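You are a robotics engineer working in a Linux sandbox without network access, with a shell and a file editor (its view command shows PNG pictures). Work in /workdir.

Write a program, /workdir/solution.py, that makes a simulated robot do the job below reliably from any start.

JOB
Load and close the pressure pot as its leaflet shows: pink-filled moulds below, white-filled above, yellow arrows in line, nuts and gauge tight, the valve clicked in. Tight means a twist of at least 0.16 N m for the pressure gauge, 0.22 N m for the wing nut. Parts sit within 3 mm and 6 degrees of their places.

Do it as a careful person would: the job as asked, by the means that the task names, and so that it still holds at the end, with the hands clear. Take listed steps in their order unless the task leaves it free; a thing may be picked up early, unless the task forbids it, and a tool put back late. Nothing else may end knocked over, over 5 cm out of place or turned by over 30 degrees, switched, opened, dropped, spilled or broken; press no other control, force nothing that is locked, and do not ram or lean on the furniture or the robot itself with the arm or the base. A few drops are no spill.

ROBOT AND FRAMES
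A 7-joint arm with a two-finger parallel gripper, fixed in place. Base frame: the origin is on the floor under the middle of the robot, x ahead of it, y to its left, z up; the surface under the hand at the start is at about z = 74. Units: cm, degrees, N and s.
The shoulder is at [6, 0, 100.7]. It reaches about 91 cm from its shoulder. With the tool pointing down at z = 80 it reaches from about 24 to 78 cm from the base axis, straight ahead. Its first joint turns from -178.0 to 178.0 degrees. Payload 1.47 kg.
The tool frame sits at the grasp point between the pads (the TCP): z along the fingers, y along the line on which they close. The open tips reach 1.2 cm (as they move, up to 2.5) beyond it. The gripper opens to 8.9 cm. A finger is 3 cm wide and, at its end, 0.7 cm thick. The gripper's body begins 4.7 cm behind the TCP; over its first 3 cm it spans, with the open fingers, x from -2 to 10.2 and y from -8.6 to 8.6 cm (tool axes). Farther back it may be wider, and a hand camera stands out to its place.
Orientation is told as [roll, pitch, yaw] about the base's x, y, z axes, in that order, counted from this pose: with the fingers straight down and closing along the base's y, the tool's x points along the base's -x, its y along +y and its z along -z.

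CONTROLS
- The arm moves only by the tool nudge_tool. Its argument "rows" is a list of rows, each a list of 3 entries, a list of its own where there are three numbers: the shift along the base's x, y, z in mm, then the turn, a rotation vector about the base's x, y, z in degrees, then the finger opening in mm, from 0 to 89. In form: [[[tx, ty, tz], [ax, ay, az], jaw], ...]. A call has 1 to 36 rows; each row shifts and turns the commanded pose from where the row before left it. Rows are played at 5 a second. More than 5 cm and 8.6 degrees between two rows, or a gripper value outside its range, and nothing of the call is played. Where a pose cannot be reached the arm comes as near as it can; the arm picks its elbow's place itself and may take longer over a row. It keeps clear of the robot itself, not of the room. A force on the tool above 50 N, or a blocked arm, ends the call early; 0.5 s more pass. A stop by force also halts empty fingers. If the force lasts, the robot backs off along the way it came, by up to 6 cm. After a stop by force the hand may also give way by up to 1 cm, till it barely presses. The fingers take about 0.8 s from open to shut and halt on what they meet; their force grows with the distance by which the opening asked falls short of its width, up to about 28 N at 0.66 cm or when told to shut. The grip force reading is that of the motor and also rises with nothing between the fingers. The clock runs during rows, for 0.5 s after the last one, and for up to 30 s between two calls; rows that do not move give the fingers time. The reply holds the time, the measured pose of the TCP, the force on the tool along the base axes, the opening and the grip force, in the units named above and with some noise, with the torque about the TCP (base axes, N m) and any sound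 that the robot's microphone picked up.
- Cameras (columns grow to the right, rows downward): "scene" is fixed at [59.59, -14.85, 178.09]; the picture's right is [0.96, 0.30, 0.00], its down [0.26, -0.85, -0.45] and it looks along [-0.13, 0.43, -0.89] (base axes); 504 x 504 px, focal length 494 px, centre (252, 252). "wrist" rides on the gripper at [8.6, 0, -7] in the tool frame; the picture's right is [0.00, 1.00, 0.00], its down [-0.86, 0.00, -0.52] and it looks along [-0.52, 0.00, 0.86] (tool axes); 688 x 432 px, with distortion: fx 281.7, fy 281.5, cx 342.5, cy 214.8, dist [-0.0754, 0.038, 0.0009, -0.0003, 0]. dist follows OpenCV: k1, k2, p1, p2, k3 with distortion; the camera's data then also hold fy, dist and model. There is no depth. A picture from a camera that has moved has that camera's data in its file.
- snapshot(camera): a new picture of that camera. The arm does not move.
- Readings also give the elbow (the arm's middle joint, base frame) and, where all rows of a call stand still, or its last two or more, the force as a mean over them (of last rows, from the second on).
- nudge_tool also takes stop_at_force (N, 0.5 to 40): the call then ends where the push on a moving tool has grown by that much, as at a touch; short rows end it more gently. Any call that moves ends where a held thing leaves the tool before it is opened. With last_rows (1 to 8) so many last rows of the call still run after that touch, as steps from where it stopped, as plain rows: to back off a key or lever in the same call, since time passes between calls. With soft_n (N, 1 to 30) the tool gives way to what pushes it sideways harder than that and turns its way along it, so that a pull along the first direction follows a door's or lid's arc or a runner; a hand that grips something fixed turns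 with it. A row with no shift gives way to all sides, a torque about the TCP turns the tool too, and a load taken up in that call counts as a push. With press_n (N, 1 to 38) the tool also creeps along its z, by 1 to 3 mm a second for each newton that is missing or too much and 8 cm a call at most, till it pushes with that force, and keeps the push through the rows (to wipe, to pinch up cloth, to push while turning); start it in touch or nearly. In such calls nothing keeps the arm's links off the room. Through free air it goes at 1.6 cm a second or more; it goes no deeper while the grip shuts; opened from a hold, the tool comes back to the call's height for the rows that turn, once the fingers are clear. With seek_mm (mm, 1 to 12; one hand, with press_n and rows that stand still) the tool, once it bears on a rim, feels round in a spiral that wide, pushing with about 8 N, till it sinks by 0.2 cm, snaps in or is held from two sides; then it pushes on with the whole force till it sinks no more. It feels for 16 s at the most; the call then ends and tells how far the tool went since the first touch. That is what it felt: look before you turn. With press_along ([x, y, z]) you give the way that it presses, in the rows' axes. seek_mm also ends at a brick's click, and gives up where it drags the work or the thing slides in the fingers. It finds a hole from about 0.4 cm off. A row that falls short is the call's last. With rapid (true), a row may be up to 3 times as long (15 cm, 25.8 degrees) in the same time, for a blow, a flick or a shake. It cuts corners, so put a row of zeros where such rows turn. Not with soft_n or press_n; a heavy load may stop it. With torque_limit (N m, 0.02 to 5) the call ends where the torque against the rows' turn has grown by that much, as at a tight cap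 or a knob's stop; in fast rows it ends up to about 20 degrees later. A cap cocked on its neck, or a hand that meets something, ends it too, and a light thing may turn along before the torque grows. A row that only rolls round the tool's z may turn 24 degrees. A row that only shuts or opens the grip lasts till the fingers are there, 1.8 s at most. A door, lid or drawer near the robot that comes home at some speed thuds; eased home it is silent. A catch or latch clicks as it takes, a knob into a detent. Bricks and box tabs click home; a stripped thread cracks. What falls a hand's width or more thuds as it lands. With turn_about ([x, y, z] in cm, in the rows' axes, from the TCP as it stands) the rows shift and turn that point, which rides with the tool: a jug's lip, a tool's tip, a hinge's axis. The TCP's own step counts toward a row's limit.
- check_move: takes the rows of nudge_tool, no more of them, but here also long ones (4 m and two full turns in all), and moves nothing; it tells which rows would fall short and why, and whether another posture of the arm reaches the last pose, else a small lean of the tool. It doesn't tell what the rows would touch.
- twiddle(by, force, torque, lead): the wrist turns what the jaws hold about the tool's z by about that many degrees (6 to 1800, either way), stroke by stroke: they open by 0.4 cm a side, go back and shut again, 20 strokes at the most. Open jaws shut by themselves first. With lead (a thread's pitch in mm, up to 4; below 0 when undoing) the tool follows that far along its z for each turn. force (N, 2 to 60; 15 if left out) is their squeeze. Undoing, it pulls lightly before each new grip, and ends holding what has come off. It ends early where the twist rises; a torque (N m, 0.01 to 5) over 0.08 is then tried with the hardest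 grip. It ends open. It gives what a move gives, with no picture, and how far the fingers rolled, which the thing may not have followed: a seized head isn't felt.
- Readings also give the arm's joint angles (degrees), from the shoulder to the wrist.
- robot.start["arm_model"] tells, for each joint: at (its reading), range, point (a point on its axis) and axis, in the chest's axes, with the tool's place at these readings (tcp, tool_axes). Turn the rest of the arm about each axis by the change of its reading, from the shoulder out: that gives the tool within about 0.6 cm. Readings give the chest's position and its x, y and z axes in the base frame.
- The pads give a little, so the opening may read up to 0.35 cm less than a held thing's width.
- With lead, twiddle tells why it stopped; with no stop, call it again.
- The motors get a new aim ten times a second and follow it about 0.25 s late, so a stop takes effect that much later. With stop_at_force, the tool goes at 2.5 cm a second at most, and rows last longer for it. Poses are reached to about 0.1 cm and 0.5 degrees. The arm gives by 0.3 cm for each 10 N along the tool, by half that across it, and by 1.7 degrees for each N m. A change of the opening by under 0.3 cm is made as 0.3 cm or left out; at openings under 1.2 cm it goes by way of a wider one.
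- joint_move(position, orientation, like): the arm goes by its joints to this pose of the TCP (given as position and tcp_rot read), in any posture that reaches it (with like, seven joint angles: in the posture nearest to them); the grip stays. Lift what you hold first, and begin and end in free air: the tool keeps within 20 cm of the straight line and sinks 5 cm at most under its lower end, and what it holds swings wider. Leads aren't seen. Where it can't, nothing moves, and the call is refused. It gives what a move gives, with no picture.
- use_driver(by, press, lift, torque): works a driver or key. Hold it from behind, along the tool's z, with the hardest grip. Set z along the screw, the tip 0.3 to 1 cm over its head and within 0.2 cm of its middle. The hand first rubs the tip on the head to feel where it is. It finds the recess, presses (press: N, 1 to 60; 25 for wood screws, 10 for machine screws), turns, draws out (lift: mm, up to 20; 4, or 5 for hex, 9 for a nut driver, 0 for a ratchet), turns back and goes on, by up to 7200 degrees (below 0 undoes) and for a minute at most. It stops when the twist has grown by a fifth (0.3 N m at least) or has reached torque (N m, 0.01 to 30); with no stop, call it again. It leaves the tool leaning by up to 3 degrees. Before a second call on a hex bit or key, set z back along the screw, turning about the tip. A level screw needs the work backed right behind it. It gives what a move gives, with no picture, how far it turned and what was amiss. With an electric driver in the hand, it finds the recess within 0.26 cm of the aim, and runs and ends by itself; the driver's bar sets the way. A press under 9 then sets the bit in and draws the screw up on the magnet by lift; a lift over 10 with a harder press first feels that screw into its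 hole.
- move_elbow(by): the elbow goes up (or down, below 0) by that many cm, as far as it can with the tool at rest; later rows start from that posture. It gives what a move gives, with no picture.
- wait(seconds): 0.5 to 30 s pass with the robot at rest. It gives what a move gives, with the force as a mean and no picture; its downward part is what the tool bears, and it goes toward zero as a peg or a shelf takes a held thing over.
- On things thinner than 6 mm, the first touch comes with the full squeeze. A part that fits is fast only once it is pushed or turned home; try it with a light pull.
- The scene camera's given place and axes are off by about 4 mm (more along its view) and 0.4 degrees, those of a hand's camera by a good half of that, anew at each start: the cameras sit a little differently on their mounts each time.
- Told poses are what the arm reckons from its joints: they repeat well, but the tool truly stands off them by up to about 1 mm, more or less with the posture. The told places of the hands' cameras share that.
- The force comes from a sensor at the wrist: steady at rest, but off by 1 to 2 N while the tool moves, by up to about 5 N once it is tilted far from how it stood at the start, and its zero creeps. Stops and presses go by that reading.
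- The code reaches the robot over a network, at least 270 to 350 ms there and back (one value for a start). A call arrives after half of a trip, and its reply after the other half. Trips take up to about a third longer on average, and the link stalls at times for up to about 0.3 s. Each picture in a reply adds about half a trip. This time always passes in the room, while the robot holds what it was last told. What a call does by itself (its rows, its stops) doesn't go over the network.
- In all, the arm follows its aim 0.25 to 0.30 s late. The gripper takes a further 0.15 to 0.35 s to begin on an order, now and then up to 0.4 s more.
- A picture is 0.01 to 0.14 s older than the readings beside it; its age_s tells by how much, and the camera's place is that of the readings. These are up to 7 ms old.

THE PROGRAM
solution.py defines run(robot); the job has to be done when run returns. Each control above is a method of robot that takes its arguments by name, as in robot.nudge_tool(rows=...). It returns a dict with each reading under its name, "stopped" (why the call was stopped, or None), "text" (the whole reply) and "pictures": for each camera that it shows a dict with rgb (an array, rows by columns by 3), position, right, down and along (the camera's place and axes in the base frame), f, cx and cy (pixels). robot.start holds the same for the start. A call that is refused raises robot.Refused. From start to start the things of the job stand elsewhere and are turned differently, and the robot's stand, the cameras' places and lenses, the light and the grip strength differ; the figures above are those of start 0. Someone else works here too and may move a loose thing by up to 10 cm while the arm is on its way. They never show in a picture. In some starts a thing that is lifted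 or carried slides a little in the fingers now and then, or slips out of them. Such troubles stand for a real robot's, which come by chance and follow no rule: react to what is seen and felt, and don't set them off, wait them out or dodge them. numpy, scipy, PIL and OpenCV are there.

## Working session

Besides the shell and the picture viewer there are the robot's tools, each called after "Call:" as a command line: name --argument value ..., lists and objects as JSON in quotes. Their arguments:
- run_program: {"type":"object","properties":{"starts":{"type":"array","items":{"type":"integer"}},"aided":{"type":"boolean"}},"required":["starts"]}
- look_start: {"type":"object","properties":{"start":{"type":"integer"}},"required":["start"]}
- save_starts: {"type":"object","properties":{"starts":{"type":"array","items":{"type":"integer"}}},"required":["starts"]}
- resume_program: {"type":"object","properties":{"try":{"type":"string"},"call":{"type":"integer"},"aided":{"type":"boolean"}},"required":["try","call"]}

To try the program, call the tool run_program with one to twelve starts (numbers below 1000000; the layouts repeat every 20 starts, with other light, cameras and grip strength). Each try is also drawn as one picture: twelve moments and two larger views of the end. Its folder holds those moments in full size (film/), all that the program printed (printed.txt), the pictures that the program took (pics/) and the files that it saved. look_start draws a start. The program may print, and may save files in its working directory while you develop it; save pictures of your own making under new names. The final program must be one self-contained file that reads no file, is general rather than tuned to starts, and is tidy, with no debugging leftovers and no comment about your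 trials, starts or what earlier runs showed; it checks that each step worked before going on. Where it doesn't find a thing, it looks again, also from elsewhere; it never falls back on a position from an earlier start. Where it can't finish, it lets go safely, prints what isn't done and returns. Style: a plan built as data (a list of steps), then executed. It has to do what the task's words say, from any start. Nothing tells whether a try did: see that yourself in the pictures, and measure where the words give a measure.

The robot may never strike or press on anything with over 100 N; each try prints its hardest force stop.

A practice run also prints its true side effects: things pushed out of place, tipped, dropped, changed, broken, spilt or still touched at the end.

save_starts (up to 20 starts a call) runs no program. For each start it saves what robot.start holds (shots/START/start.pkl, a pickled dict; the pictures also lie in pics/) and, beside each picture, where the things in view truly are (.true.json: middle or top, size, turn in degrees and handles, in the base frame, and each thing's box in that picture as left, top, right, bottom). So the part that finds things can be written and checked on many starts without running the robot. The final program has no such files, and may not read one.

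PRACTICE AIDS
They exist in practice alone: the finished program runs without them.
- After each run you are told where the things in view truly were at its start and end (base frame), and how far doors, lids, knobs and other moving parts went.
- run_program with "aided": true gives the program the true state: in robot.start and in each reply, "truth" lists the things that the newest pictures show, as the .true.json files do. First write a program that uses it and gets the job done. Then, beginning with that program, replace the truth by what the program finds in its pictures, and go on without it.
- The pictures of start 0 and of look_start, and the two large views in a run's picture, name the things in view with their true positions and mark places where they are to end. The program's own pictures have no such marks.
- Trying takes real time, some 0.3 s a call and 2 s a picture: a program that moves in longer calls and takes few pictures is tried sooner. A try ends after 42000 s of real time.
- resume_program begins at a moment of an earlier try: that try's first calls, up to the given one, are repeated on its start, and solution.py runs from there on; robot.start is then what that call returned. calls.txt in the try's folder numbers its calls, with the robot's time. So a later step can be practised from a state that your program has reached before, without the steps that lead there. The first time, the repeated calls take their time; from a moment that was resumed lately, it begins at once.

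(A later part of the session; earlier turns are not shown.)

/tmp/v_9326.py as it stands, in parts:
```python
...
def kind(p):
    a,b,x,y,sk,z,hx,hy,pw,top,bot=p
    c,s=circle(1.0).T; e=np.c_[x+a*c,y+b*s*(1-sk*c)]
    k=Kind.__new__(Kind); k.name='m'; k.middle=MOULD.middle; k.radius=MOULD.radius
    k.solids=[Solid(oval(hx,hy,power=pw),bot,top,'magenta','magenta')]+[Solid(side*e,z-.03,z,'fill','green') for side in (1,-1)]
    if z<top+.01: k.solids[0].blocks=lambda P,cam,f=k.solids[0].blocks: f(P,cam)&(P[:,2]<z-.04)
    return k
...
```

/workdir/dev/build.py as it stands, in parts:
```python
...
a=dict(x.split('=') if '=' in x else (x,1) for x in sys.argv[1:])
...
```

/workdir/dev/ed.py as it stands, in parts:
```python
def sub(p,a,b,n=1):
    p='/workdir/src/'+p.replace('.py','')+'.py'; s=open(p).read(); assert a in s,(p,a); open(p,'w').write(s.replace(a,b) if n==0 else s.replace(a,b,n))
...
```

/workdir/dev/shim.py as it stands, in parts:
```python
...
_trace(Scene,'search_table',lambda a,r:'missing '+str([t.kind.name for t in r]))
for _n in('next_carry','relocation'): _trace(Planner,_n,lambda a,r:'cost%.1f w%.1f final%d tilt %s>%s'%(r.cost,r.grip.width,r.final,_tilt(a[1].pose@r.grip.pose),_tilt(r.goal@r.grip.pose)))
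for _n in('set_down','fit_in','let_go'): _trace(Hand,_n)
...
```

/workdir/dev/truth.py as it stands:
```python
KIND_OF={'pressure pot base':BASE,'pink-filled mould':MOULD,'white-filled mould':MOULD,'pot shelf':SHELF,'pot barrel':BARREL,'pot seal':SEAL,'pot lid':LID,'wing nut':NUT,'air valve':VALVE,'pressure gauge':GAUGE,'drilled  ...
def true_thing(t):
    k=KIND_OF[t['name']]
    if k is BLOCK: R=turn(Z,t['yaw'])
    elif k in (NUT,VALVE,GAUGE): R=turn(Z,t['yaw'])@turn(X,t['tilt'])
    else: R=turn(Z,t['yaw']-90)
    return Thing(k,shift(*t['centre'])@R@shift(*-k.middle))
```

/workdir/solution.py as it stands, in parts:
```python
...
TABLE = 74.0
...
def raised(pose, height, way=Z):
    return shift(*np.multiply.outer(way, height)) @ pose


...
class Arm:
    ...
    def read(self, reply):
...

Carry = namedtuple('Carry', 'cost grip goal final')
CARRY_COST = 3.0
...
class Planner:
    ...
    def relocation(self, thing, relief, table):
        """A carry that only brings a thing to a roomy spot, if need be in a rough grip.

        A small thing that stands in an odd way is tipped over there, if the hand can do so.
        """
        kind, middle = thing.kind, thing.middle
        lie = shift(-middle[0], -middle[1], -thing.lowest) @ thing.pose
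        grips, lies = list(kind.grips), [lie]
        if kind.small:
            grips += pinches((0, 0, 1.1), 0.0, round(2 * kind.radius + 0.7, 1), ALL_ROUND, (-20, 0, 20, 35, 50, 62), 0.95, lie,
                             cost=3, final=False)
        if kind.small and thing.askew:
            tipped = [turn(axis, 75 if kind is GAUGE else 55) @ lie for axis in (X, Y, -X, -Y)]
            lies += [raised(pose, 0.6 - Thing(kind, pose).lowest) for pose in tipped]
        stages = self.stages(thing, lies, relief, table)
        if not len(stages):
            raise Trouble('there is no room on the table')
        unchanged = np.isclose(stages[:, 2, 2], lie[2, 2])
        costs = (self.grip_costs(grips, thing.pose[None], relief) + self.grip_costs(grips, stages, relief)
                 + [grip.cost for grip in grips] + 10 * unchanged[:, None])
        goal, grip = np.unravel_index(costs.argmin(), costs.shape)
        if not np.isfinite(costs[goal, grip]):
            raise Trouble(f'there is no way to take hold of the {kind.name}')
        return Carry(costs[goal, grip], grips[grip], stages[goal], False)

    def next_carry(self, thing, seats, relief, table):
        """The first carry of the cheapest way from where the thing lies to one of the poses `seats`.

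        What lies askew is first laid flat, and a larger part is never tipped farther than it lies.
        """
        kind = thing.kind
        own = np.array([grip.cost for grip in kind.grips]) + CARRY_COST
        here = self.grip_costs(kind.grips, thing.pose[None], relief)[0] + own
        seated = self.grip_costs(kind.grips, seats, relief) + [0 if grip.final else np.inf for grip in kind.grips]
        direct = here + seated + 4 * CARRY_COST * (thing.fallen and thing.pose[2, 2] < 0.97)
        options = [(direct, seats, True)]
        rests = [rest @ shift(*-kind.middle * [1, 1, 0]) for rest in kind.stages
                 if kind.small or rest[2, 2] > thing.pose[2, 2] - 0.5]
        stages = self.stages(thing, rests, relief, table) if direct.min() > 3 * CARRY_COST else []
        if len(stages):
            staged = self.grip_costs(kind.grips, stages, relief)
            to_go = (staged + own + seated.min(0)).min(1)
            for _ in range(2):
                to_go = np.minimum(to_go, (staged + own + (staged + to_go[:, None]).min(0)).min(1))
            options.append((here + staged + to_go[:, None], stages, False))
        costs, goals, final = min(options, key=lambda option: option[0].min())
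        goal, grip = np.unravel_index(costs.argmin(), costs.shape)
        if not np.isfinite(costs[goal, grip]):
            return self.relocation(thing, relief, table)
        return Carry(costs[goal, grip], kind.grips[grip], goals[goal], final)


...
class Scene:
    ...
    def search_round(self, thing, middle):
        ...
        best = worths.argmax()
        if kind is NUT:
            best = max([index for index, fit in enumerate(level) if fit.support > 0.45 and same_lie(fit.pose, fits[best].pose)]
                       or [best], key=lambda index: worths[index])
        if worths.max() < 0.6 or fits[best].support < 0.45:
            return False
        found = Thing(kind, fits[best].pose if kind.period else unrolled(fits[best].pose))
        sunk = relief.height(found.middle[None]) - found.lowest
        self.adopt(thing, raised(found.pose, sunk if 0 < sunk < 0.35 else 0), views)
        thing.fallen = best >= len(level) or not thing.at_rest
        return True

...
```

```bash
cd /workdir && cat dev/meta.py dev/v; ls runs/032_start8/pics | tail -8; cat dev/plan.py
```

```text
import glob,pickle
exec(open('/workdir/dev/truth.py').read())
KINDS={k.name:k for k in list(globals().values()) if isinstance(k,Kind)}
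class Run:
    def __init__(s,name):
        s.d=sorted(glob.glob(f'/workdir/runs/{name}*'),key=len)[0]; s.M=pickle.load(open(s.d+'/meta.pkl','rb')); s.fits=s.M['fits']
        s.files=dict(zip(sorted(s.M['pics'])[::-1],sorted(glob.glob(s.d+'/pics/*_wrist.png'),key=lambda f:int(f.split('/')[-1].split('_')[0]))[::-1]))
        s.eye=Eye.__new__(Eye); s.eye.__dict__.update(s.M['eye'])
    def view(s,n):
        p=dict(s.M['pics'][n]); p['rgb']=cv2.imread(s.files[n])[...,::-1].copy(); return View(p,s.eye,p['w'])
    def truth(s,n,kind=None): return [true_thing(t) for t in s.M['pics'][n]['truth'] if t['name'] in KIND_OF and (kind is None or KIND_OF[t['name']] is kind)]
    def show(s,i,r=110,k=4,dots=True,j=0,kind=None,pose=None,gain=1.3):
        f=s.fits[i]; v=s.view(f['pics'][j]); kind=kind or KINDS[f['kind']]; pose=f['fit'][0] if pose is None else pose
        im=crop(overlay(v,[(kind,pose)] if dots else [],gain,k),v,Thing(kind,pose).middle,r,k).copy(); cv2.putText(im,'%d %s'%(i,f['who']),(3,14),0,.5,(255,255,0),1); return im
def overlay(view,items,gain=1.3,k=2):
    im=cv2.resize(np.clip(view.picture['rgb']*gain,0,255).astype(np.uint8),None,fx=k,fy=k,interpolation=cv2.INTER_CUBIC)
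    for kind,pose in items:
        P,f,n,w=trace_edges(kind,pose,view,2)
        if not len(P): continue
        u=view.project(carry(pose,P)); m=np.abs(((u-f)*n).sum(1))
        for a,b,c in zip(u,w,m): cv2.circle(im,tuple(np.round((a+.5)*k-.5).astype(int).tolist()),1 if k>2 else 0,(0,255,0) if b>.5 and c<1.2 else (255,0,0),-1)
    return im
def crop(im,view,point,r,k=2):
    x,y=((view.project(np.array([point]))[0]+.5)*k).astype(int); im=cv2.copyMakeBorder(im,r,r,r,r,cv2.BORDER_CONSTANT); return im[max(y,0):y+2*r,max(x,0):x+2*r]
#!/bin/bash
# run python from stdin with dev imports; old views are removed first
rm -f /workdir/view/*.png; cd /workdir
( echo "import sys,time,pickle,glob; sys.path[:0]=['/workdir/dev','/workdir']"; echo "from src import *"; echo "import tools as T"; cat ) > /tmp/v_$$.py; python3 /tmp/v_$$.py
213_wrist.json
213_wrist.png
215_wrist.json
215_wrist.png
218_wrist.json
218_wrist.png
220_wrist.json
220_wrist.png
exec(open('dev/truth.py').read())
import os
class FA: pass
def layout(s):
    TH=[true_thing(t) for t in T.truth(s)]
    base=[t for t in TH if t.kind is BASE][0]
    if os.path.exists(f'dev/leaf{s}.pkl'): lp=pickle.load(open(f'dev/leaf{s}.pkl','rb'))
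    else:
        az=45 if heading(base.middle-[6,0,0])>30 else 0; lp=shift(*place_of(base.pose))@turn(Z,az)@shift(15,0,0)
    return TH+[Thing(LEAFLET,lp)],base
SE=[(MOULD,(3.3,0,1.72)),(MOULD,(-3.3,0,1.72)),(SHELF,(0,0,1.72)),(MOULD,(3.3,0,4.72)),(MOULD,(-3.3,0,4.72)),(BARREL,(0,0,1.15)),(SEAL,(0,0,7.95)),(LID,(0,0,9.05))]+[(NUT,(x,y,10.4)) for x,y in STUDS]+[(VALVE,(0,4.6,10.4)),(GAUGE,(0,-4.6,10.4))]
for s in STARTS:
    t0=time.time(); a=FA(); a.chain=Chain(T.load(s)); pl=Planner(Mover(a)); TH,base=layout(s)
    P=np.vstack([carry(t.pose,t.kind.rough_skin) for t in TH]); table=cv2.convexHull(P[P[:,2]<76,:2].astype(np.float32)); out=[]
    for k,p in SE:
        t=[t for t in TH if t.kind is k and not t.seat][0]; rel=Relief([o for o in TH if o is not t]); o=k.name[0]
        for i in range(5):
            c=pl.next_carry(t,base.pose@shift(*p)@turn(Z,np.arange(0,360,15 if k is NUT else k.period or 15)),rel,table)
            if i==0: o+='%.0f'%c.cost if np.isfinite(c.cost) else '!!!'
            if not np.isfinite(c.cost): break
            tl=[angle_between((q@c.grip.pose)[:3,2],-Z) for q in (t.pose,c.goal)]
            if max(tl)>1 or i or not c.final: o+=':%.0f'%tl[0]+('>%.0f'%tl[1] if abs(tl[0]-tl[1])>3 else '')
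            t.pose=c.goal
            if c.final: break
        t.pose=base.pose@shift(p[0],p[1],p[2]-(.8 if k is NUT else 0)); t.seat=1; out.append(o)
    print(s,'%.0fs'%(time.time()-t0),' '.join(out))
```

```bash
cd /workdir && cat src/5_vision.py
```

```text
# ---------------------------------------------------------------- seeing

# Each colour as (low, high, softness) of log red/green, log blue/green and log brightness, counted from the table's.
COLOURS = {
    'table': ((-0.008, 0.015, 0.012), (-0.025, 0.02, 0.025), (-0.9, 0.5, 0.2)),
    'steel': ((-0.09, -0.03, 0.02), (0.085, 0.19, 0.03), (-0.9, 0.7, 0.2)),
    'glass': ((-0.08, -0.028, 0.01), (-0.02, 0.045, 0.015), (-0.5, 0.5, 0.2)),
    'white': ((-0.09, 0.0, 0.03), (0.08, 0.2, 0.03), (-0.1, 1.0, 0.15)),
    'grey': ((-0.11, -0.04, 0.04), (0.1, 0.2, 0.04), (-0.6, 0.6, 0.2)),
    'black': ((-0.2, 0.05, 0.06), (0.0, 0.3, 0.08), (-4.0, -0.8, 0.3)),
    'blue': ((-0.6, -0.2, 0.05), (0.38, 0.8, 0.08), (-1.5, 0.4, 0.2)),
    'magenta': ((0.4, 1.4, 0.15), (0.6, 1.6, 0.15), (-1.6, 0.4, 0.2)),
    'fill': ((-0.08, 0.36, 0.06), (0.08, 0.36, 0.05), (-0.3, 1.0, 0.2)),
    'pink': ((0.17, 0.4, 0.06), (0.18, 0.36, 0.06), (-0.4, 0.6, 0.2)),
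    'red': ((0.5, 1.4, 0.15), (-0.2, 0.12, 0.08), (-1.6, 0.3, 0.2)),
    'yellow': ((0.0, 0.18, 0.08), (-1.5, -0.4, 0.15), (-0.6, 0.5, 0.2)),
    'brass': ((0.0, 0.3, 0.1), (-1.3, -0.35, 0.12), (-1.6, 0.5, 0.2)),
    'wood': ((0.14, 0.24, 0.03), (-0.32, -0.15, 0.04), (-1.1, 0.0, 0.2)),
}
# Each edge channel as weights of red, green and blue, scaled so that a clear edge is a step of about 1.
# Shiny metal may be lighter or darker than its surroundings, so any step in either of two channels counts there.
CHANNELS = {
    'blue': [(-3, 0, 3)], 'yellow': [(1.5, 1.5, -3)], 'magenta': [(1.5, -3, 1.5)], 'green': [(-1, 2, -1)],
    'red': [(3, -3, 0)], 'dark': [(-1, -1, -1)], 'light': [(1, 1, 1)], 'paper': [(-10, 0, 10)],
    'glass': [(-30, 25, 5)], 'wood': [(5, 0, -5)], 'shiny': [(0.8, 0.8, 0.8), (-7, 0, 7)],
}


def tones(rgb):
    level = np.log(cv2.GaussianBlur(rgb.astype(np.float32), (0, 0), 0.9) + 8)
    return np.dstack([level[..., 0] - level[..., 1], level[..., 2] - level[..., 1], np.log(np.exp(level).mean(2))])


def table_tone(pictures):
    """The commonest bright colour in the pictures, which is the table's."""
    pixels = np.vstack([tones(picture['rgb'])[:260:2, ::2].reshape(-1, 3) for picture in pictures])
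    pixels = pixels[pixels[:, 2] > np.median(pixels[:, 2]) - 0.5]
    counts, reds, blues = np.histogram2d(pixels[:, 0], pixels[:, 1], 200, [(-0.4, 0.6), (-0.7, 0.3)])
    red, blue = np.unravel_index(cv2.GaussianBlur(counts, (0, 0), 1.5).argmax(), counts.shape)
    return np.median(pixels[length(pixels[:, :2] - [reds[red], blues[blue]]) < 0.025], 0)


class Eye:
    """What is learnt about the wrist camera: the table's colour in it, and how far it sits off its told place."""

    def __init__(self, pictures):
        self.table_tone = table_tone(pictures)
        tint = np.exp([self.table_tone[0], 0, self.table_tone[1]])
        self.table_rgb = (tint / tint.mean() * np.exp(self.table_tone[2]) - 8).astype(np.float32)
        self.mount = np.eye(4)


class View:
    """One picture of the wrist camera."""

    def __init__(self, picture, eye, opening):
        self.picture, self.eye, self.cache = picture, eye, {}
        self.told = shift(*picture['position'])
        axes = np.transpose([picture['right'], picture['down'], picture['along']])
        self.told[:3, :3] = Rotation.from_matrix(axes).as_matrix()
        self.tones = tones(picture['rgb']) - eye.table_tone
        self.open = np.pad(np.ones(np.subtract(self.tones.shape[:2], 6), np.float32), 3)
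        self.hide(finger_solids(opening) + BODY[:1], inverse(CAMERA @ eye.mount))

    @property
    def camera(self):
        return self.told @ self.eye.mount

    def pixels(self, local):
        """Where points given in the camera's axes show in the picture."""
        lens = self.picture
        k1, k2, p1, p2, k3 = lens['dist']
        depth = np.maximum(local[..., 2], 0.01)
        x, y = np.clip(local[..., 0] / depth, -3, 3), np.clip(local[..., 1] / depth, -3, 3)
        r = x * x + y * y
        gain = 1 + r * (k1 + r * (k2 + r * k3))
        return np.stack([lens['cx'] + lens['f'] * (x * gain + 2 * p1 * x * y + p2 * (r + 2 * x * x)),
                         lens['cy'] + lens['fy'] * (y * gain + 2 * p2 * x * y + p1 * (r + 2 * y * y))], -1)

    def project(self, points):
        return self.pixels(carry(inverse(self.camera), points))

    def hide(self, solids, pose):
        """Leaves out the pixels that the solids cover; the pose is given in the camera's axes."""
        covered = np.zeros(self.open.shape, np.uint8)
        for piece in (piece for solid in solids if solid.colour != 'glass' for piece in solid.convex_pieces()):
            corners = self.pixels(carry(pose, piece))
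            cv2.fillConvexPoly(covered, cv2.convexHull(np.clip(corners, -2000, 2000).astype(np.int32)), 1)
        self.open = self.open * (1 - cv2.dilate(covered, np.ones((5, 5))))

    def without(self, things):
        view = copy(self)
        for thing in things:
            view.hide(thing.kind.solids, inverse(self.camera) @ thing.pose)
        return view

    def remember(self, key, layer):
        """Keeps a layer made from the picture, with the last few others."""
        self.cache[key] = layer
        if len(self.cache) > 7:
            del self.cache[next(iter(self.cache))]

    def likeness(self, colour):
        if colour not in self.cache:
            low, high, softness = np.float32(COLOURS[colour]).T
            excess = np.maximum(np.maximum(low - self.tones, self.tones - high), 0) / softness
            self.remember(colour, np.exp(-0.5 * np.einsum('ijk,ijk->ij', excess, excess)).astype(np.float32))
        return self.cache[colour]

    def share(self, colour, points):
        """How well the points have the colour; None if most of them are hidden."""
        at = self.project(points).T[::-1]
        shown = map_coordinates(self.open, at, order=0)
        return None if shown.mean() < 0.5 else np.average(map_coordinates(self.likeness(colour), at, order=1), weights=shown)

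    def steps(self, name, lines):
        """The steps of a channel along bundles of lines in the picture, each across 2.5 pixels."""
        if (name,) not in self.cache:
            layers = [self.picture['rgb'] / self.eye.table_rgb @ np.float32(weights) for weights in CHANNELS[name]]
            self.remember((name,), [cv2.GaussianBlur(layer, (0, 0), 1.5 if name == 'glass' else 0.7) for layer in layers])
        profiles = np.array([map_coordinates(layer, np.moveaxis(lines, -1, 0)[::-1], order=1, mode='nearest').mean(2)
                             for layer in self.cache[name,]])
        steps = profiles[..., :-10] - profiles[..., 10:]
        return steps[0] if len(steps) == 1 else np.linalg.norm(steps, axis=0)


@lru_cache(None)
def top_marks(kind, rest):
    """What a resting thing shows from above: for each colour, the points that have it."""
    cell = 0.1 if kind.radius < 5 else 0.2
    solids = [solid for solid in kind.solids if solid.colour]
    skins = [carry(kind.lies[rest] @ shift(*-kind.middle * [1, 1, 0]), solid.skin(0.7 * cell)) for solid in solids]
    points, owner = np.vstack(skins), np.repeat(np.arange(len(skins)), [len(skin) for skin in skins])
    order = np.argsort(points[:, 2], kind='stable')
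    half = int((np.abs(points[:, :2]).max() + 2) / cell)
    rows, columns = np.transpose(np.round(points[order, :2] / cell).astype(int) + half)
    top, height = np.full((2 * half + 1,) * 2, -1), np.zeros((2 * half + 1,) * 2)
    top[rows, columns], height[rows, columns] = owner[order], points[order, 2]
    gap, nearest = distance_transform_edt(~binary_fill_holes(top >= 0), cell, return_indices=True)
    names = np.where(top >= 0, np.array([solid.colour for solid in solids])[top], '')
    names = np.where((gap > 0.2) & (gap < 0.7 + kind.radius / 15), 'table', names)
    height = height[tuple(nearest)]
    spots = np.dstack([(np.indices(top.shape).transpose(1, 2, 0) - half) * cell, height])
    return {name: spots[(names == name) & (height < 8)] for name in np.unique(names) if name}


class TopMap:
    """Several views laid over each other as a map seen from above, for any colour and height."""

    def __init__(self, views, low, high, cell):
        self.views, self.low, self.cell = views, np.array(low[:2], float), cell
        self.spots = np.stack(np.meshgrid(*[np.arange(a, b, cell) for a, b in zip(low[:2], high[:2])], indexing='ij'), -1)
        self.pixels, self.layers = {}, {}

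    def layer(self, colour, height):
        if height not in self.pixels:
            points = np.dstack([self.spots, np.full(self.spots.shape[:2], TABLE + height)])
            self.pixels[height] = [view.project(points.reshape(-1, 3)).reshape(self.spots.shape).astype(np.float32)
                                   for view in self.views]
        if (colour, height) not in self.layers:
            pairs = list(zip(self.views, self.pixels[height]))
            seen = sum(cv2.remap(view.open, at, None, cv2.INTER_LINEAR) for view, at in pairs)
            alike = sum(cv2.remap(view.likeness(colour) * view.open, at, None, cv2.INTER_LINEAR) for view, at in pairs)
            self.layers[colour, height] = (alike + 0.002) / (seen + 0.01)
        return self.layers[colour, height]

    def share(self, colour, points):
        """For each spot of the map, how well the points have the colour if they are put there."""
        half = int(np.abs(points[:, :2]).max() / self.cell) + 1
        index = np.round(points[:, :2] / self.cell).astype(int) + half
        spacing = 0.4 if np.ptp(points[:, 2]) < 3 else 2.0
        levels = np.round(points[:, 2] / spacing) * spacing
        total = 0
        for level in np.unique(levels):
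            kernel = np.zeros((2 * half + 1,) * 2, np.float32)
            np.add.at(kernel, tuple(index[levels == level].T), 1 / len(points))
            total = total + cv2.filter2D(self.layer(colour, round(level, 1)), -1, kernel, borderType=cv2.BORDER_CONSTANT)
        return total

    def search(self, kind, rest, count=1, floor=0.0, yaws=None):
        """The best places for a kind of thing in one of its rests, `floor` over the table, as (score, pose)."""
        lie = kind.lies[rest]
        if yaws is None:
            period = kind.period if lie[2, 2] > 0.9 else 360
            yaws = np.linspace(0, period, int(period / np.clip(150 * self.cell / kind.radius, 3, 15)) + 1, endpoint=False)
        moves = shift(z=floor) @ turn(Z, yaws)
        best, choice = np.zeros(self.spots.shape[:2], np.float32), np.zeros(self.spots.shape[:2], int)
        for index, move in enumerate(moves):
            shares = [self.share(colour, carry(move, points)) for colour, points in top_marks(kind, rest).items()
                      if colour != 'table' or floor == 0]
            score = np.exp(np.mean(np.log(np.maximum(shares, 0) + 0.01), 0))
            choice[score > best], best = index, np.maximum(best, score)
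        found = []
        for _ in range(count):
            spot = np.unravel_index(best.argmax(), best.shape)
            pose = shift(*self.spots[spot], TABLE) @ moves[choice[spot]] @ lie @ shift(*-kind.middle * [1, 1, 0])
            found.append((float(best[spot]), pose))
            best[length(self.spots - self.spots[spot]) < 2.5 + kind.radius / 4] = 0
        return found


@lru_cache(None)
def aspects(kind):
    """What a kind shows from all round: the directions, its colours, and for each direction
    points (from its middle), their colours and the area in view."""
    chance = np.random.default_rng(0)
    turns = Rotation.random(400, random_state=0).as_matrix()
    solids = [solid for solid in kind.solids if solid.colour]
    colours, cell = sorted({solid.colour for solid in solids}), kind.radius / 20
    skins = [solid.skin(0.7 * cell) - kind.middle for solid in solids]
    points = np.vstack(skins)
    colour = np.repeat([colours.index(solid.colour) for solid in solids], [len(skin) for skin in skins])
    picks, areas = [], []
    for axes in turns:
        across, up, depth = (points @ axes).T
        order = np.argsort(-depth - 1.5 * cell * (np.bincount(colour)[colour] < len(points) / 4))
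        shown = order[np.unique(np.round(across / cell)[order] + 100 * np.round(up / cell)[order], return_index=True)[1]]
        weights = 1 / np.sqrt(np.bincount(colour[shown])[colour[shown]] + 10)
        picks.append(chance.choice(shown, 64, len(shown) < 64, weights / weights.sum()))
        areas.append(len(shown))
    return turns[:, :, 2], colours, points[np.array(picks)], colour[np.array(picks)], areas / np.mean(areas)


def colour_layers(kind, view, blur):
    """For each of a kind's colours, how much each pixel speaks for it or against it. Glass shows over the bare table only."""
    against = view.likeness('table') if kind is BARREL else 0.3
    return np.array([cv2.GaussianBlur((view.likeness(colour) - against) * view.open, (0, 0), blur) for colour in aspects(kind)[1]])


def colour_match(kind, poses, views, layers):
    """How well each pose of a kind's middle explains the views by its colours."""
    directions, _, points, colours, areas = aspects(kind)
    matches = []
    for view, layer in zip(views, layers):
        relative = inverse(view.camera) @ poses
        aspect = ((-place_of(relative)[:, None] @ relative[:, :3, :3])[:, 0] @ directions.T).argmax(1)
        columns, rows = np.moveaxis(view.pixels(carry(relative, points[aspect])) + 0.5, -1, 0).astype(int)
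        alike = layer[colours[aspect], np.clip(rows, 0, layer.shape[1] - 1), np.clip(columns, 0, layer.shape[2] - 1)]
        matches.append(alike.mean(1) * np.sqrt(areas[aspect] * 25 / length(place_of(relative))))
    return np.mean(matches, 0) + np.min(matches, 0)


def search_askew(kind, views, middle, span):
    """The likeliest poses of a thing that may lie any way round and on top of others.

    A swarm of random poses climbs toward those that put the kind's colours right in all views.
    """
    chance, count, steepest = np.random.default_rng(0), 30000, 95 if kind.radius > 5 else 180
    angles = chance.uniform(0, (360, steepest, 360), (count, 3))
    places = chance.uniform(np.r_[middle[:2] - span, TABLE], np.r_[middle[:2] + span, TABLE + 13], (count, 3))
    poses = shift(*places.T) @ turn(Z, angles[:, 0]) @ turn(X, angles[:, 1]) @ turn(Z, angles[:, 2])
    for keep, spread in ((400, 1.0), (200, 0.7), (100, 0.45), (50, 0.3), (24, 0.2), (12, 0.1)):
        layers = [colour_layers(kind, view, spread * (3 + kind.radius / 2)) for view in views]

        def scores(poses):
            possible = (angle_between(poses[:, :3, 2], Z) <= steepest) & (poses[:, 2, 3] > TABLE)
            matches = [colour_match(kind, batch, views, layers) for batch in np.array_split(poses, len(poses) // 2000 + 1)]
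            return np.where(possible, np.concatenate(matches), -9)

        poses = poses[np.argsort(-scores(poses))[:keep]]
        for _ in range(5):
            steps = spread * chance.normal(size=(3200 // keep, keep, 6)) * chance.random((3200 // keep, keep, 1))
            steps[0] = 0
            tried = shift(*np.moveaxis(steps[..., :3], -1, 0) * (0.4 + kind.radius / 6)) @ poses @ spin(40 * steps[..., 3:])
            poses = tried[scores(tried.reshape(-1, 4, 4)).reshape(-1, keep).argmax(0), np.arange(keep)]
    return poses @ shift(*-kind.middle)


Fit = namedtuple('Fit', 'pose support samples')
Edges = namedtuple('Edges', 'points tangents face_a face_b outward channel')


def solid_edges(solid, spacing):
    """Groups of (points, tangent, one face's normal, the other's, outward direction) along a solid's edges."""
    for line, sign in ((solid.outline, 1), (solid.hole, -1)):
        if line is None:
            continue
        normals = np.c_[sign * outward_normals(line), np.zeros(len(line))]
        flat, side = along_outline(line, spacing)
        top, bottom = (np.c_[flat, np.full(len(flat), z)] for z in (solid.z1, solid.z0))
        wall, run = normals[side], np.cross(Z, normals[side])
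        if solid.flat or solid.edge == 'shiny':
            yield top, run, Z, 0 * Z, wall
        if solid.edge == 'shiny':
            yield bottom, run, -Z, 0 * Z, wall
        elif sign < 0 and not solid.flat:
            yield top, run, -wall, 0 * Z, wall
            yield bottom, run, wall, 0 * Z, wall
        if sign > 0 and not solid.flat:
            yield top, run, Z, wall, wall + Z
            yield bottom, run, -Z, wall, wall - Z
            before = np.roll(normals, 1, 0)
            for z in np.arange(solid.z0 + 0.15, solid.z1 - 0.1, spacing):
                yield np.c_[line, np.full(len(line), z)], Z, before, normals, before + normals


@lru_cache(None)
def edges_of(kind):
    """Samples of a kind's edges. One shows as an outline where just one of its two faces looks at the camera."""
    pieces = []
    for solid in (solid for solid in kind.solids if solid.edge):
        for points, *directions in solid_edges(solid, min(0.6, kind.radius / 12)):
            directions = [np.broadcast_to(d, points.shape) @ solid.frame[:3, :3].T for d in directions]
            points = carry(solid.frame, points)
            bare = np.ones(len(points), bool)
            for other in (other for other in kind.solids if other is not solid and other.colour == solid.colour):
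                beside = carry(inverse(other.frame), points + 0.08 * unit(directions[-1]))
                bare &= ~(other.covers(beside[:, :2]) & (beside[:, 2] > other.z0) & (beside[:, 2] < other.z1))
            pieces.append([field[bare] for field in (points, *directions, np.full(len(points), solid.edge))])
    return Edges(*map(np.concatenate, zip(*pieces)))


def trace_edges(kind, pose, view, reach):
    """Looks for each outline sample within `reach` pixels of where the pose puts it.

    Gives the samples, where they were found, the normals of the search and the steps in brightness.
    """
    edges = edges_of(kind)
    camera = place_of(inverse(pose) @ view.camera)
    sight = camera - edges.points
    shown = np.flatnonzero((np.sum(sight * edges.face_a, 1) > 0) != (np.sum(sight * edges.face_b, 1) > 0))
    for solid in (solid for solid in kind.solids if solid.colour and not solid.ring and solid.z1 - solid.z0 > 0.25):
        shown = shown[~solid.blocks(edges.points[shown], camera)]
    at = view.project(carry(pose, edges.points[shown]))
    free = map_coordinates(view.open, at.T[::-1], order=0) > 0
    shown, at = shown[free], at[free]
    along = unit(view.project(carry(pose, edges.points[shown] + 0.01 * edges.tangents[shown])) - at)
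    normals = along[:, ::-1] * [1, -1]
    normals *= np.sign(np.sum((view.project(carry(pose, edges.points[shown] + 0.01 * edges.outward[shown])) - at) * normals, 1))[:, None]
    offsets = np.arange(-reach - 1.5, reach + 1.51, 0.25)
    lines = at[:, None, None] + offsets[:, None, None] * normals[:, None, None] + np.array([-1.2, 0, 1.2])[:, None] * along[:, None, None]
    offsets = offsets[5:-5]
    steps = np.zeros((len(shown), len(offsets)))
    for name in np.unique(edges.channel[shown]):
        steps[edges.channel[shown] == name] = view.steps(name, lines[edges.channel[shown] == name])
    peak = (steps * (1 - 0.3 * (offsets / reach) ** 2)).argmax(1) if len(shown) else np.zeros(0, int)
    near = np.exp(-0.5 * ((offsets - offsets[peak, None]) / 1.0) ** 2) * np.maximum(steps, 1e-6) ** 4
    found = at + (near @ offsets / near.sum(1))[:, None] * normals
    strength = np.where((peak > 0) & (peak < len(offsets) - 1), steps[np.arange(len(shown)), peak], 0)
    return edges.points[shown], found, normals, np.clip((strength - 0.1) / 0.3, 0, 1)


ON_TABLE = (1.0, 1.0, 0.0, 0.0, 0.0, 10.0)
FREE = (1.0, 1.0, 1.0, 8.0, 8.0, 10.0)
MOUNT_PLAY = (0.3, 0.3, 0.3, 0.3, 0.3, 0.3)


def fit_resting(kind, pose, views, scale=1.0, **options):
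    """Fits a thing that rests on a level surface. A nut that lies flat may have rolled, which is left out of its pose."""
    play = scale * np.array(ON_TABLE)
    if kind is not NUT:
        return fit_edges(kind, pose, views, play, **options)
    flat = abs(pose[2, 2]) < 0.2
    pivot = shift(*carry(pose, kind.middle[None])[0]) @ turn(Z, heading(pose[:3, 2]))
    starts = [pivot @ turn(Z, yaw * scale) @ inverse(pivot) @ pose @ turn(Z, roll)
              for yaw, roll in zip(*grid((0, -12, 12), (0, -17, 17) if flat else (0,)))]
    best = max((fit_edges(kind, start, views, play + [0, 0, 0, 4 * flat, 0, 0], pivot, **options) for start in starts),
               key=lambda fit: fit.support)
    return best._replace(pose=unrolled(best.pose, 180)) if flat else best


def fit_edges(kind, pose, views, play=ON_TABLE, pivot=None, reaches=(7, 4, 2.5, 2), calibrate=False):
    """Moves the pose till the kind's outlines lie on those in the views.

    `play` tells how far it may shift and turn along the axes of `pivot`; with `calibrate` the camera's mount
    is fitted too. Gives the pose, the share of the outline that the views confirm, and the samples in view.
    """
    pivot = shift(*carry(pose, kind.middle[None])[0]) if pivot is None else pivot
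    eye, start = views[0].eye, inverse(pivot) @ pose
    scales = np.r_[play, MOUNT_PLAY if calibrate else ()]
    values = np.zeros(len(scales))

    def apply(values):
        if calibrate:
            eye.mount = small_move(values[6:] * scales[6:])
        return pivot @ small_move(values[:6] * scales[:6]) @ start

    def misses(values, traces):
        pose = apply(values)
        return np.concatenate([np.sum((view.project(carry(pose, points)) - found) * normals, 1)
                               for view, (points, found, normals, _) in zip(views, traces)])

    for reach in reaches:
        traces = [trace_edges(kind, apply(values), view, reach) for view in views]
        trust = np.concatenate([trace[3] for trace in traces])
        if len(trust) < 8:
            return Fit(pose, 0.0, 0)
        now = misses(values, traces)
        slopes = np.transpose([misses(values + 0.01 * probe, traces) - now for probe in np.eye(len(values))]) / 0.01
        change = np.zeros(len(values))
        for spread in np.geomspace(reach / 2, max(reach / 6, 0.5), 6):
            weights = trust / (1 + ((now + slopes @ change) / spread) ** 2)
            change = -np.linalg.solve((slopes.T * weights) @ slopes + 2 * np.eye(len(values)), (slopes.T * weights) @ now + 2 * values)
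        values = values + change
    support = np.mean(trust * (np.abs(misses(values, traces)) < 1.2))
    return Fit(apply(values), float(support), len(trust))
```

```bash
cd /workdir && cat dev/build.py dev/ed.py dev/endcheck.py; ls runs/031_start400; python3 -m pyflakes --version; python3 -m pycodestyle --version; awk 'length>125{c++} END{print c}' src/*.py; awk '{print length}' src/*.py | sort -n | tail -5
```

```text
#!/usr/bin/env python3
"""build.py [final] [last=N] [from=RUN:STEP]"""
import sys,glob,pickle,json,numpy as np
a=dict(x.split('=') if '=' in x else (x,1) for x in sys.argv[1:])
s=''.join(open(f).read() for f in sorted(glob.glob('/workdir/src/*.py')))
if 'final' not in a:
    st=None; call=0
    if 'from' in a:
        r,i=a['from'].split(':'); d=glob.glob(f'/workdir/runs/{r}*')[0]; st=pickle.load(open(d+'/meta.pkl','rb'))['states'][int(i)]; call=st['call']; print('resume',d.split('/')[-1],'call',call)
        st=json.loads(json.dumps(st,default=lambda o:o.tolist()))
    s+='\n\nSTATE=%r\nCALL0=%d\nLAST=%s\n'%(st,call,a.get('last',99))+open('/workdir/dev/truth.py').read()+open('/workdir/dev/shim.py').read()
    if 'extra' in a: s+=open(a['extra']).read()
compile(s,'s','exec'); open('/workdir/solution.py','w').write(s)
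def sub(p,a,b,n=1):
    p='/workdir/src/'+p.replace('.py','')+'.py'; s=open(p).read(); assert a in s,(p,a); open(p,'w').write(s.replace(a,b) if n==0 else s.replace(a,b,n))
def between_(p,a,b,new):
    p='/workdir/src/'+p.replace('.py','')+'.py'; s=open(p).read(); i=s.index(a); j=s.index(b,i) if b else len(s); open(p,'w').write(s[:i]+new+s[j:])
exec(open('/workdir/dev/meta.py').read())
for d in sorted(glob.glob('/workdir/runs/%s_*'%RUN)):
    try: r=Run(d.split('/')[-1])
    except Exception as e: continue
    last={}
    for n in sorted(r.M['pics']):
        tr=r.M['pics'][n]['truth']; g={}
        for t in tr: g.setdefault(t['name'],[]).append(t)
        for k,v in g.items():
            if len(v)>=len(last.get(k,[])): last[k]=v
    b=true_thing(last['pressure pot base'][0]).pose; I=inverse(b); out=[]
    for k in ('pink-filled mould','white-filled mould','pot shelf','pot barrel','pot seal','pot lid','air valve','pressure gauge'):
        for t in last.get(k,[]):
            p=I@true_thing(t).pose; out.append('%s(%.2f %.2f %.2f)'%(k.replace('pot ','').replace('pressure ','').replace('air ','')[:5],*p[:3,3]))
    print(d[-8:],' '.join(out).replace('0.','.'))
calls.txt
film
film.png
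log.txt
meta.pkl
pics
printed.txt
solution.py
14
131
134
135
137
138
python3.13: No module named pyflakes
python3.13: No module named pycodestyle
```

```bash
cd /workdir && cp -r src /tmp/src_backup_4 && python3 - <<'E'
exec(open('dev/ed.py').read())
sub('8_scene',"raised(found.pose, sunk if 0 < sunk < 0.35 else 0), views)","raised(found.pose, sunk if 0 < sunk < 0.35 else max(TABLE - found.lowest, 0)), views)")
sub('7_planner',"Carry = namedtuple('Carry', 'cost grip goal final')","Carry = namedtuple('Carry', 'grip goal final')")
sub('7_planner',"Carry(costs[goal, grip], grips[grip]","Carry(grips[grip]")
sub('7_planner',"Carry(costs[goal, grip], kind.grips[grip]","Carry(kind.grips[grip]")
s=open('dev/shim.py').read().replace("'cost%.1f w%.1f final%d tilt %s>%s'%(r.cost,","'w%.1f final%d tilt %s>%s'%("); open('dev/shim.py','w').write(s)
s=open('dev/plan.py').read().replace("            if i==0: o+='%.0f'%c.cost if np.isfinite(c.cost) else '!!!'\n            if not np.isfinite(c.cost): break\n",""); open('dev/plan.py','w').write(s)
E
grep -n "\.cost" dev/*.py | head; python3 dev/build.py final; python3 - <<'E'
import ast,re,collections
s=open('/workdir/solution.py').read(); t=ast.parse(s)
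loads=collections.Counter(); defs=[]
for n in ast.walk(t):
    if isinstance(n,ast.Name) and isinstance(n.ctx,ast.Load): loads[n.id]+=1
    if isinstance(n,ast.Attribute) and isinstance(n.ctx,ast.Load): loads[n.attr]+=1
for n in ast.walk(t):
    if isinstance(n,(ast.FunctionDef,ast.ClassDef)): defs.append(n.name)
    if isinstance(n,ast.Name) and isinstance(n.ctx,ast.Store): defs.append(n.id)
    if isinstance(n,ast.Attribute) and isinstance(n.ctx,ast.Store): defs.append(n.attr)
    if isinstance(n,ast.alias): defs.append(n.asname or n.name)
print('unused',sorted({d for d in defs if not loads[d]}))
for f in ast.walk(t):
    if isinstance(f,ast.FunctionDef):
        L={n.id for n in ast.walk(f) if isinstance(n,ast.Name) and isinstance(n.ctx,ast.Load)}
        S={n.id for n in ast.walk(f) if isinstance(n,ast.Name) and isinstance(n.ctx,ast.Store)}|{a.arg for a in f.args.args}
        if S-L-{'_','self'}: print(f.name,S-L-{'_','self'})
E
awk 'length>120{print FILENAME":"FNR": "$0}' src/*.py | sed 's/src\///' | wc -l
```

```text
unused ['_', '__init__', 'turned_in_place']
41
```

```bash
cd /workdir && grep -ln turned_in_place dev/*.py; awk 'length>120{print FILENAME":"FNR":"$0}' src/*.py | sed 's/src\///; s/\.py//'
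```

```text
dev/x_drop.py
2_shapes:79:        return [carry(self.frame, np.vstack([np.c_[flat, np.full(len(flat), z)] for z in (self.z0, self.z1)])) for flat in flats]
3_parts:84:    [grip for y in (0, 2.5, -2.5) for grip in pinches((0, y, 1.1), tilts=(0, 15, 30), reach=0.6, cost=abs(y) / 5, **ACROSS)]
3_parts:99:    'seal', [Solid(circle(8.2), 0, 1.08, 'red', 'red', circle(6.88), flat=True)], wall_pinches(7.5, 0.7, 1.42, 2.8, 0.55), 0)
3_parts:105:    + [Solid(circle(0.9, 0, y), LID_TOP, PORT_TOP, 'brass', 'yellow', circle(0.38, 0, y), True) for y in (PORT_Y, -PORT_Y)]
3_parts:167:    """One thing on the table. `seat` is set once it sits in the pot, `fallen` while it may not lie flat on the table."""
4_arm:37:        swing = unit(np.cross(poses[:, :3, 2], tool[:, :3, 2])) * angle_between(poses[:, :3, 2], tool[:, :3, 2])[:, None]
5_vision:114:        return None if shown.mean() < 0.5 else np.average(map_coordinates(self.likeness(colour), at, order=1), weights=shown)
5_vision:120:            self.remember((name,), [cv2.GaussianBlur(layer, (0, 0), 1.5 if name == 'glass' else 0.7) for layer in layers])
5_vision:152:        self.spots = np.stack(np.meshgrid(*[np.arange(a, b, cell) for a, b in zip(low[:2], high[:2])], indexing='ij'), -1)
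5_vision:177:            total = total + cv2.filter2D(self.layer(colour, round(level, 1)), -1, kernel, borderType=cv2.BORDER_CONSTANT)
5_vision:185:            yaws = np.linspace(0, period, int(period / np.clip(150 * self.cell / kind.radius, 3, 15)) + 1, endpoint=False)
5_vision:217:        shown = order[np.unique(np.round(across / cell)[order] + 100 * np.round(up / cell)[order], return_index=True)[1]]
5_vision:225:    """For each of a kind's colours, how much each pixel speaks for it or against it. Glass shows over the bare table only."""
5_vision:227:    return np.array([cv2.GaussianBlur((view.likeness(colour) - against) * view.open, (0, 0), blur) for colour in aspects(kind)[1]])
5_vision:257:            matches = [colour_match(kind, batch, views, layers) for batch in np.array_split(poses, len(poses) // 2000 + 1)]
5_vision:264:            tried = shift(*np.moveaxis(steps[..., :3], -1, 0) * (0.4 + kind.radius / 6)) @ poses @ spin(40 * steps[..., 3:])
5_vision:329:    normals *= np.sign(np.sum((view.project(carry(pose, edges.points[shown] + 0.01 * edges.outward[shown])) - at) * normals, 1))[:, None]
5_vision:331:    lines = at[:, None, None] + offsets[:, None, None] * normals[:, None, None] + np.array([-1.2, 0, 1.2])[:, None] * along[:, None, None]
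5_vision:349:    """Fits a thing that rests on a level surface. A nut that lies flat may have rolled, which is left out of its pose."""
5_vision:393:            change = -np.linalg.solve((slopes.T * weights) @ slopes + 2 * np.eye(len(values)), (slopes.T * weights) @ now + 2 * values)
6_room:93:        for up, down in zip(self.ascents(self.arm.aim, self.arm.joints, heights), self.ascents(goal, joints[0], heights)):
6_room:112:        """Follows a straight line in the joints, in pieces on which the tool stays near its chord. True if no stop came."""
7_planner:73:            grips += pinches((0, 0, 1.1), 0.0, round(2 * kind.radius + 0.7, 1), ALL_ROUND, (-20, 0, 20, 35, 50, 62), 0.95, lie,
8_scene:15:    """Where things are, and the looking that keeps this true. `hints` are places where a missing kind of thing may be."""
8_scene:88:            yaws = heading(self.base.middle - self.mover.chain.shoulder) + np.arange(-60, 61, 3) if kind is LEAFLET else None
8_scene:98:                if seekers and worth > (0.44 if kind is NUT else 0.22) and not self.taken(candidate, self.known(*missing)):
8_scene:168:        alike = [other for other in self.known(thing) if other.kind in (kind, LEAFLET) or (kind, other.kind) == (NUT, GAUGE)]
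8_scene:169:        views = [self.look(middle, 22 + kind.radius, slant, side).without(alike) for slant, side in ((0, 0), (28, -70), (28, 70))]
8_scene:176:        colours = colour_match(kind, poses @ shift(*kind.middle), views, [colour_layers(kind, view, 0.5) for view in views])
8_scene:179:        worths = np.array([fit.support * min(fit.samples / 100, 1) for fit in fits]) + np.minimum(colours, 1.1) / 2 - afloat
8_scene:183:            best = max([index for index, fit in enumerate(level) if fit.support > 0.45 and same_lie(fit.pose, fits[best].pose)]
8_scene:195:        higher = [other for other in self.known(thing) if other.kind is not LEAFLET and other.pose[2, 3] > thing.pose[2, 3] + 0.3]
8_scene:229:        return fit_edges(MOULD_IN_TRAY if thing.kind is MOULD else thing.kind, thing.pose, self.uncovered(thing, views), FREE)
9_hand:95:        self.mover.travel(pose @ inverse(self.hold), self.scene.relief(self.thing), load=carry(self.hold, self.thing.kind.rough_skin))
9_hand:98:        """Lowers the part till it touches, between `clear` over the pose and `beyond` under it. Gives how high it stands."""
9_hand:150:            went_in = height < (0.05 if seat.kind.thread else 0.21) and not self.slid and not retry or self.feel_in(pose)
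9_hand:151:            if went_in and not seat.kind.thread or self.held_fast(pose[2, 3] + seat.depth + 0.9 - self.thing.pose[2, 3]):
a_fasten:35:                return shift(*centre) @ turn(across, lean) @ turn(-Z, angles) @ HAND_DOWN @ shift(z=0.8 - tip_reach(2.2))
a_fasten:67:            nut.pose = shift(*place_of(self.scene.seat_pose(nut.seat))[:2], fit.pose[2, 3]) @ turn(Z, heading(fit.pose[:3, 0]))
a_fasten:80:            angle = self.sweep(lambda angles: wrench.tool_at(angles) @ BACK_OFF, angle, self.first_angle(thing, wrench), 21)
a_fasten:140:            angle = self.sweep(lambda angles: shift(*offset) @ wrench.tool_at(angles), angle, self.first_angle(thing, wrench), 21)
```

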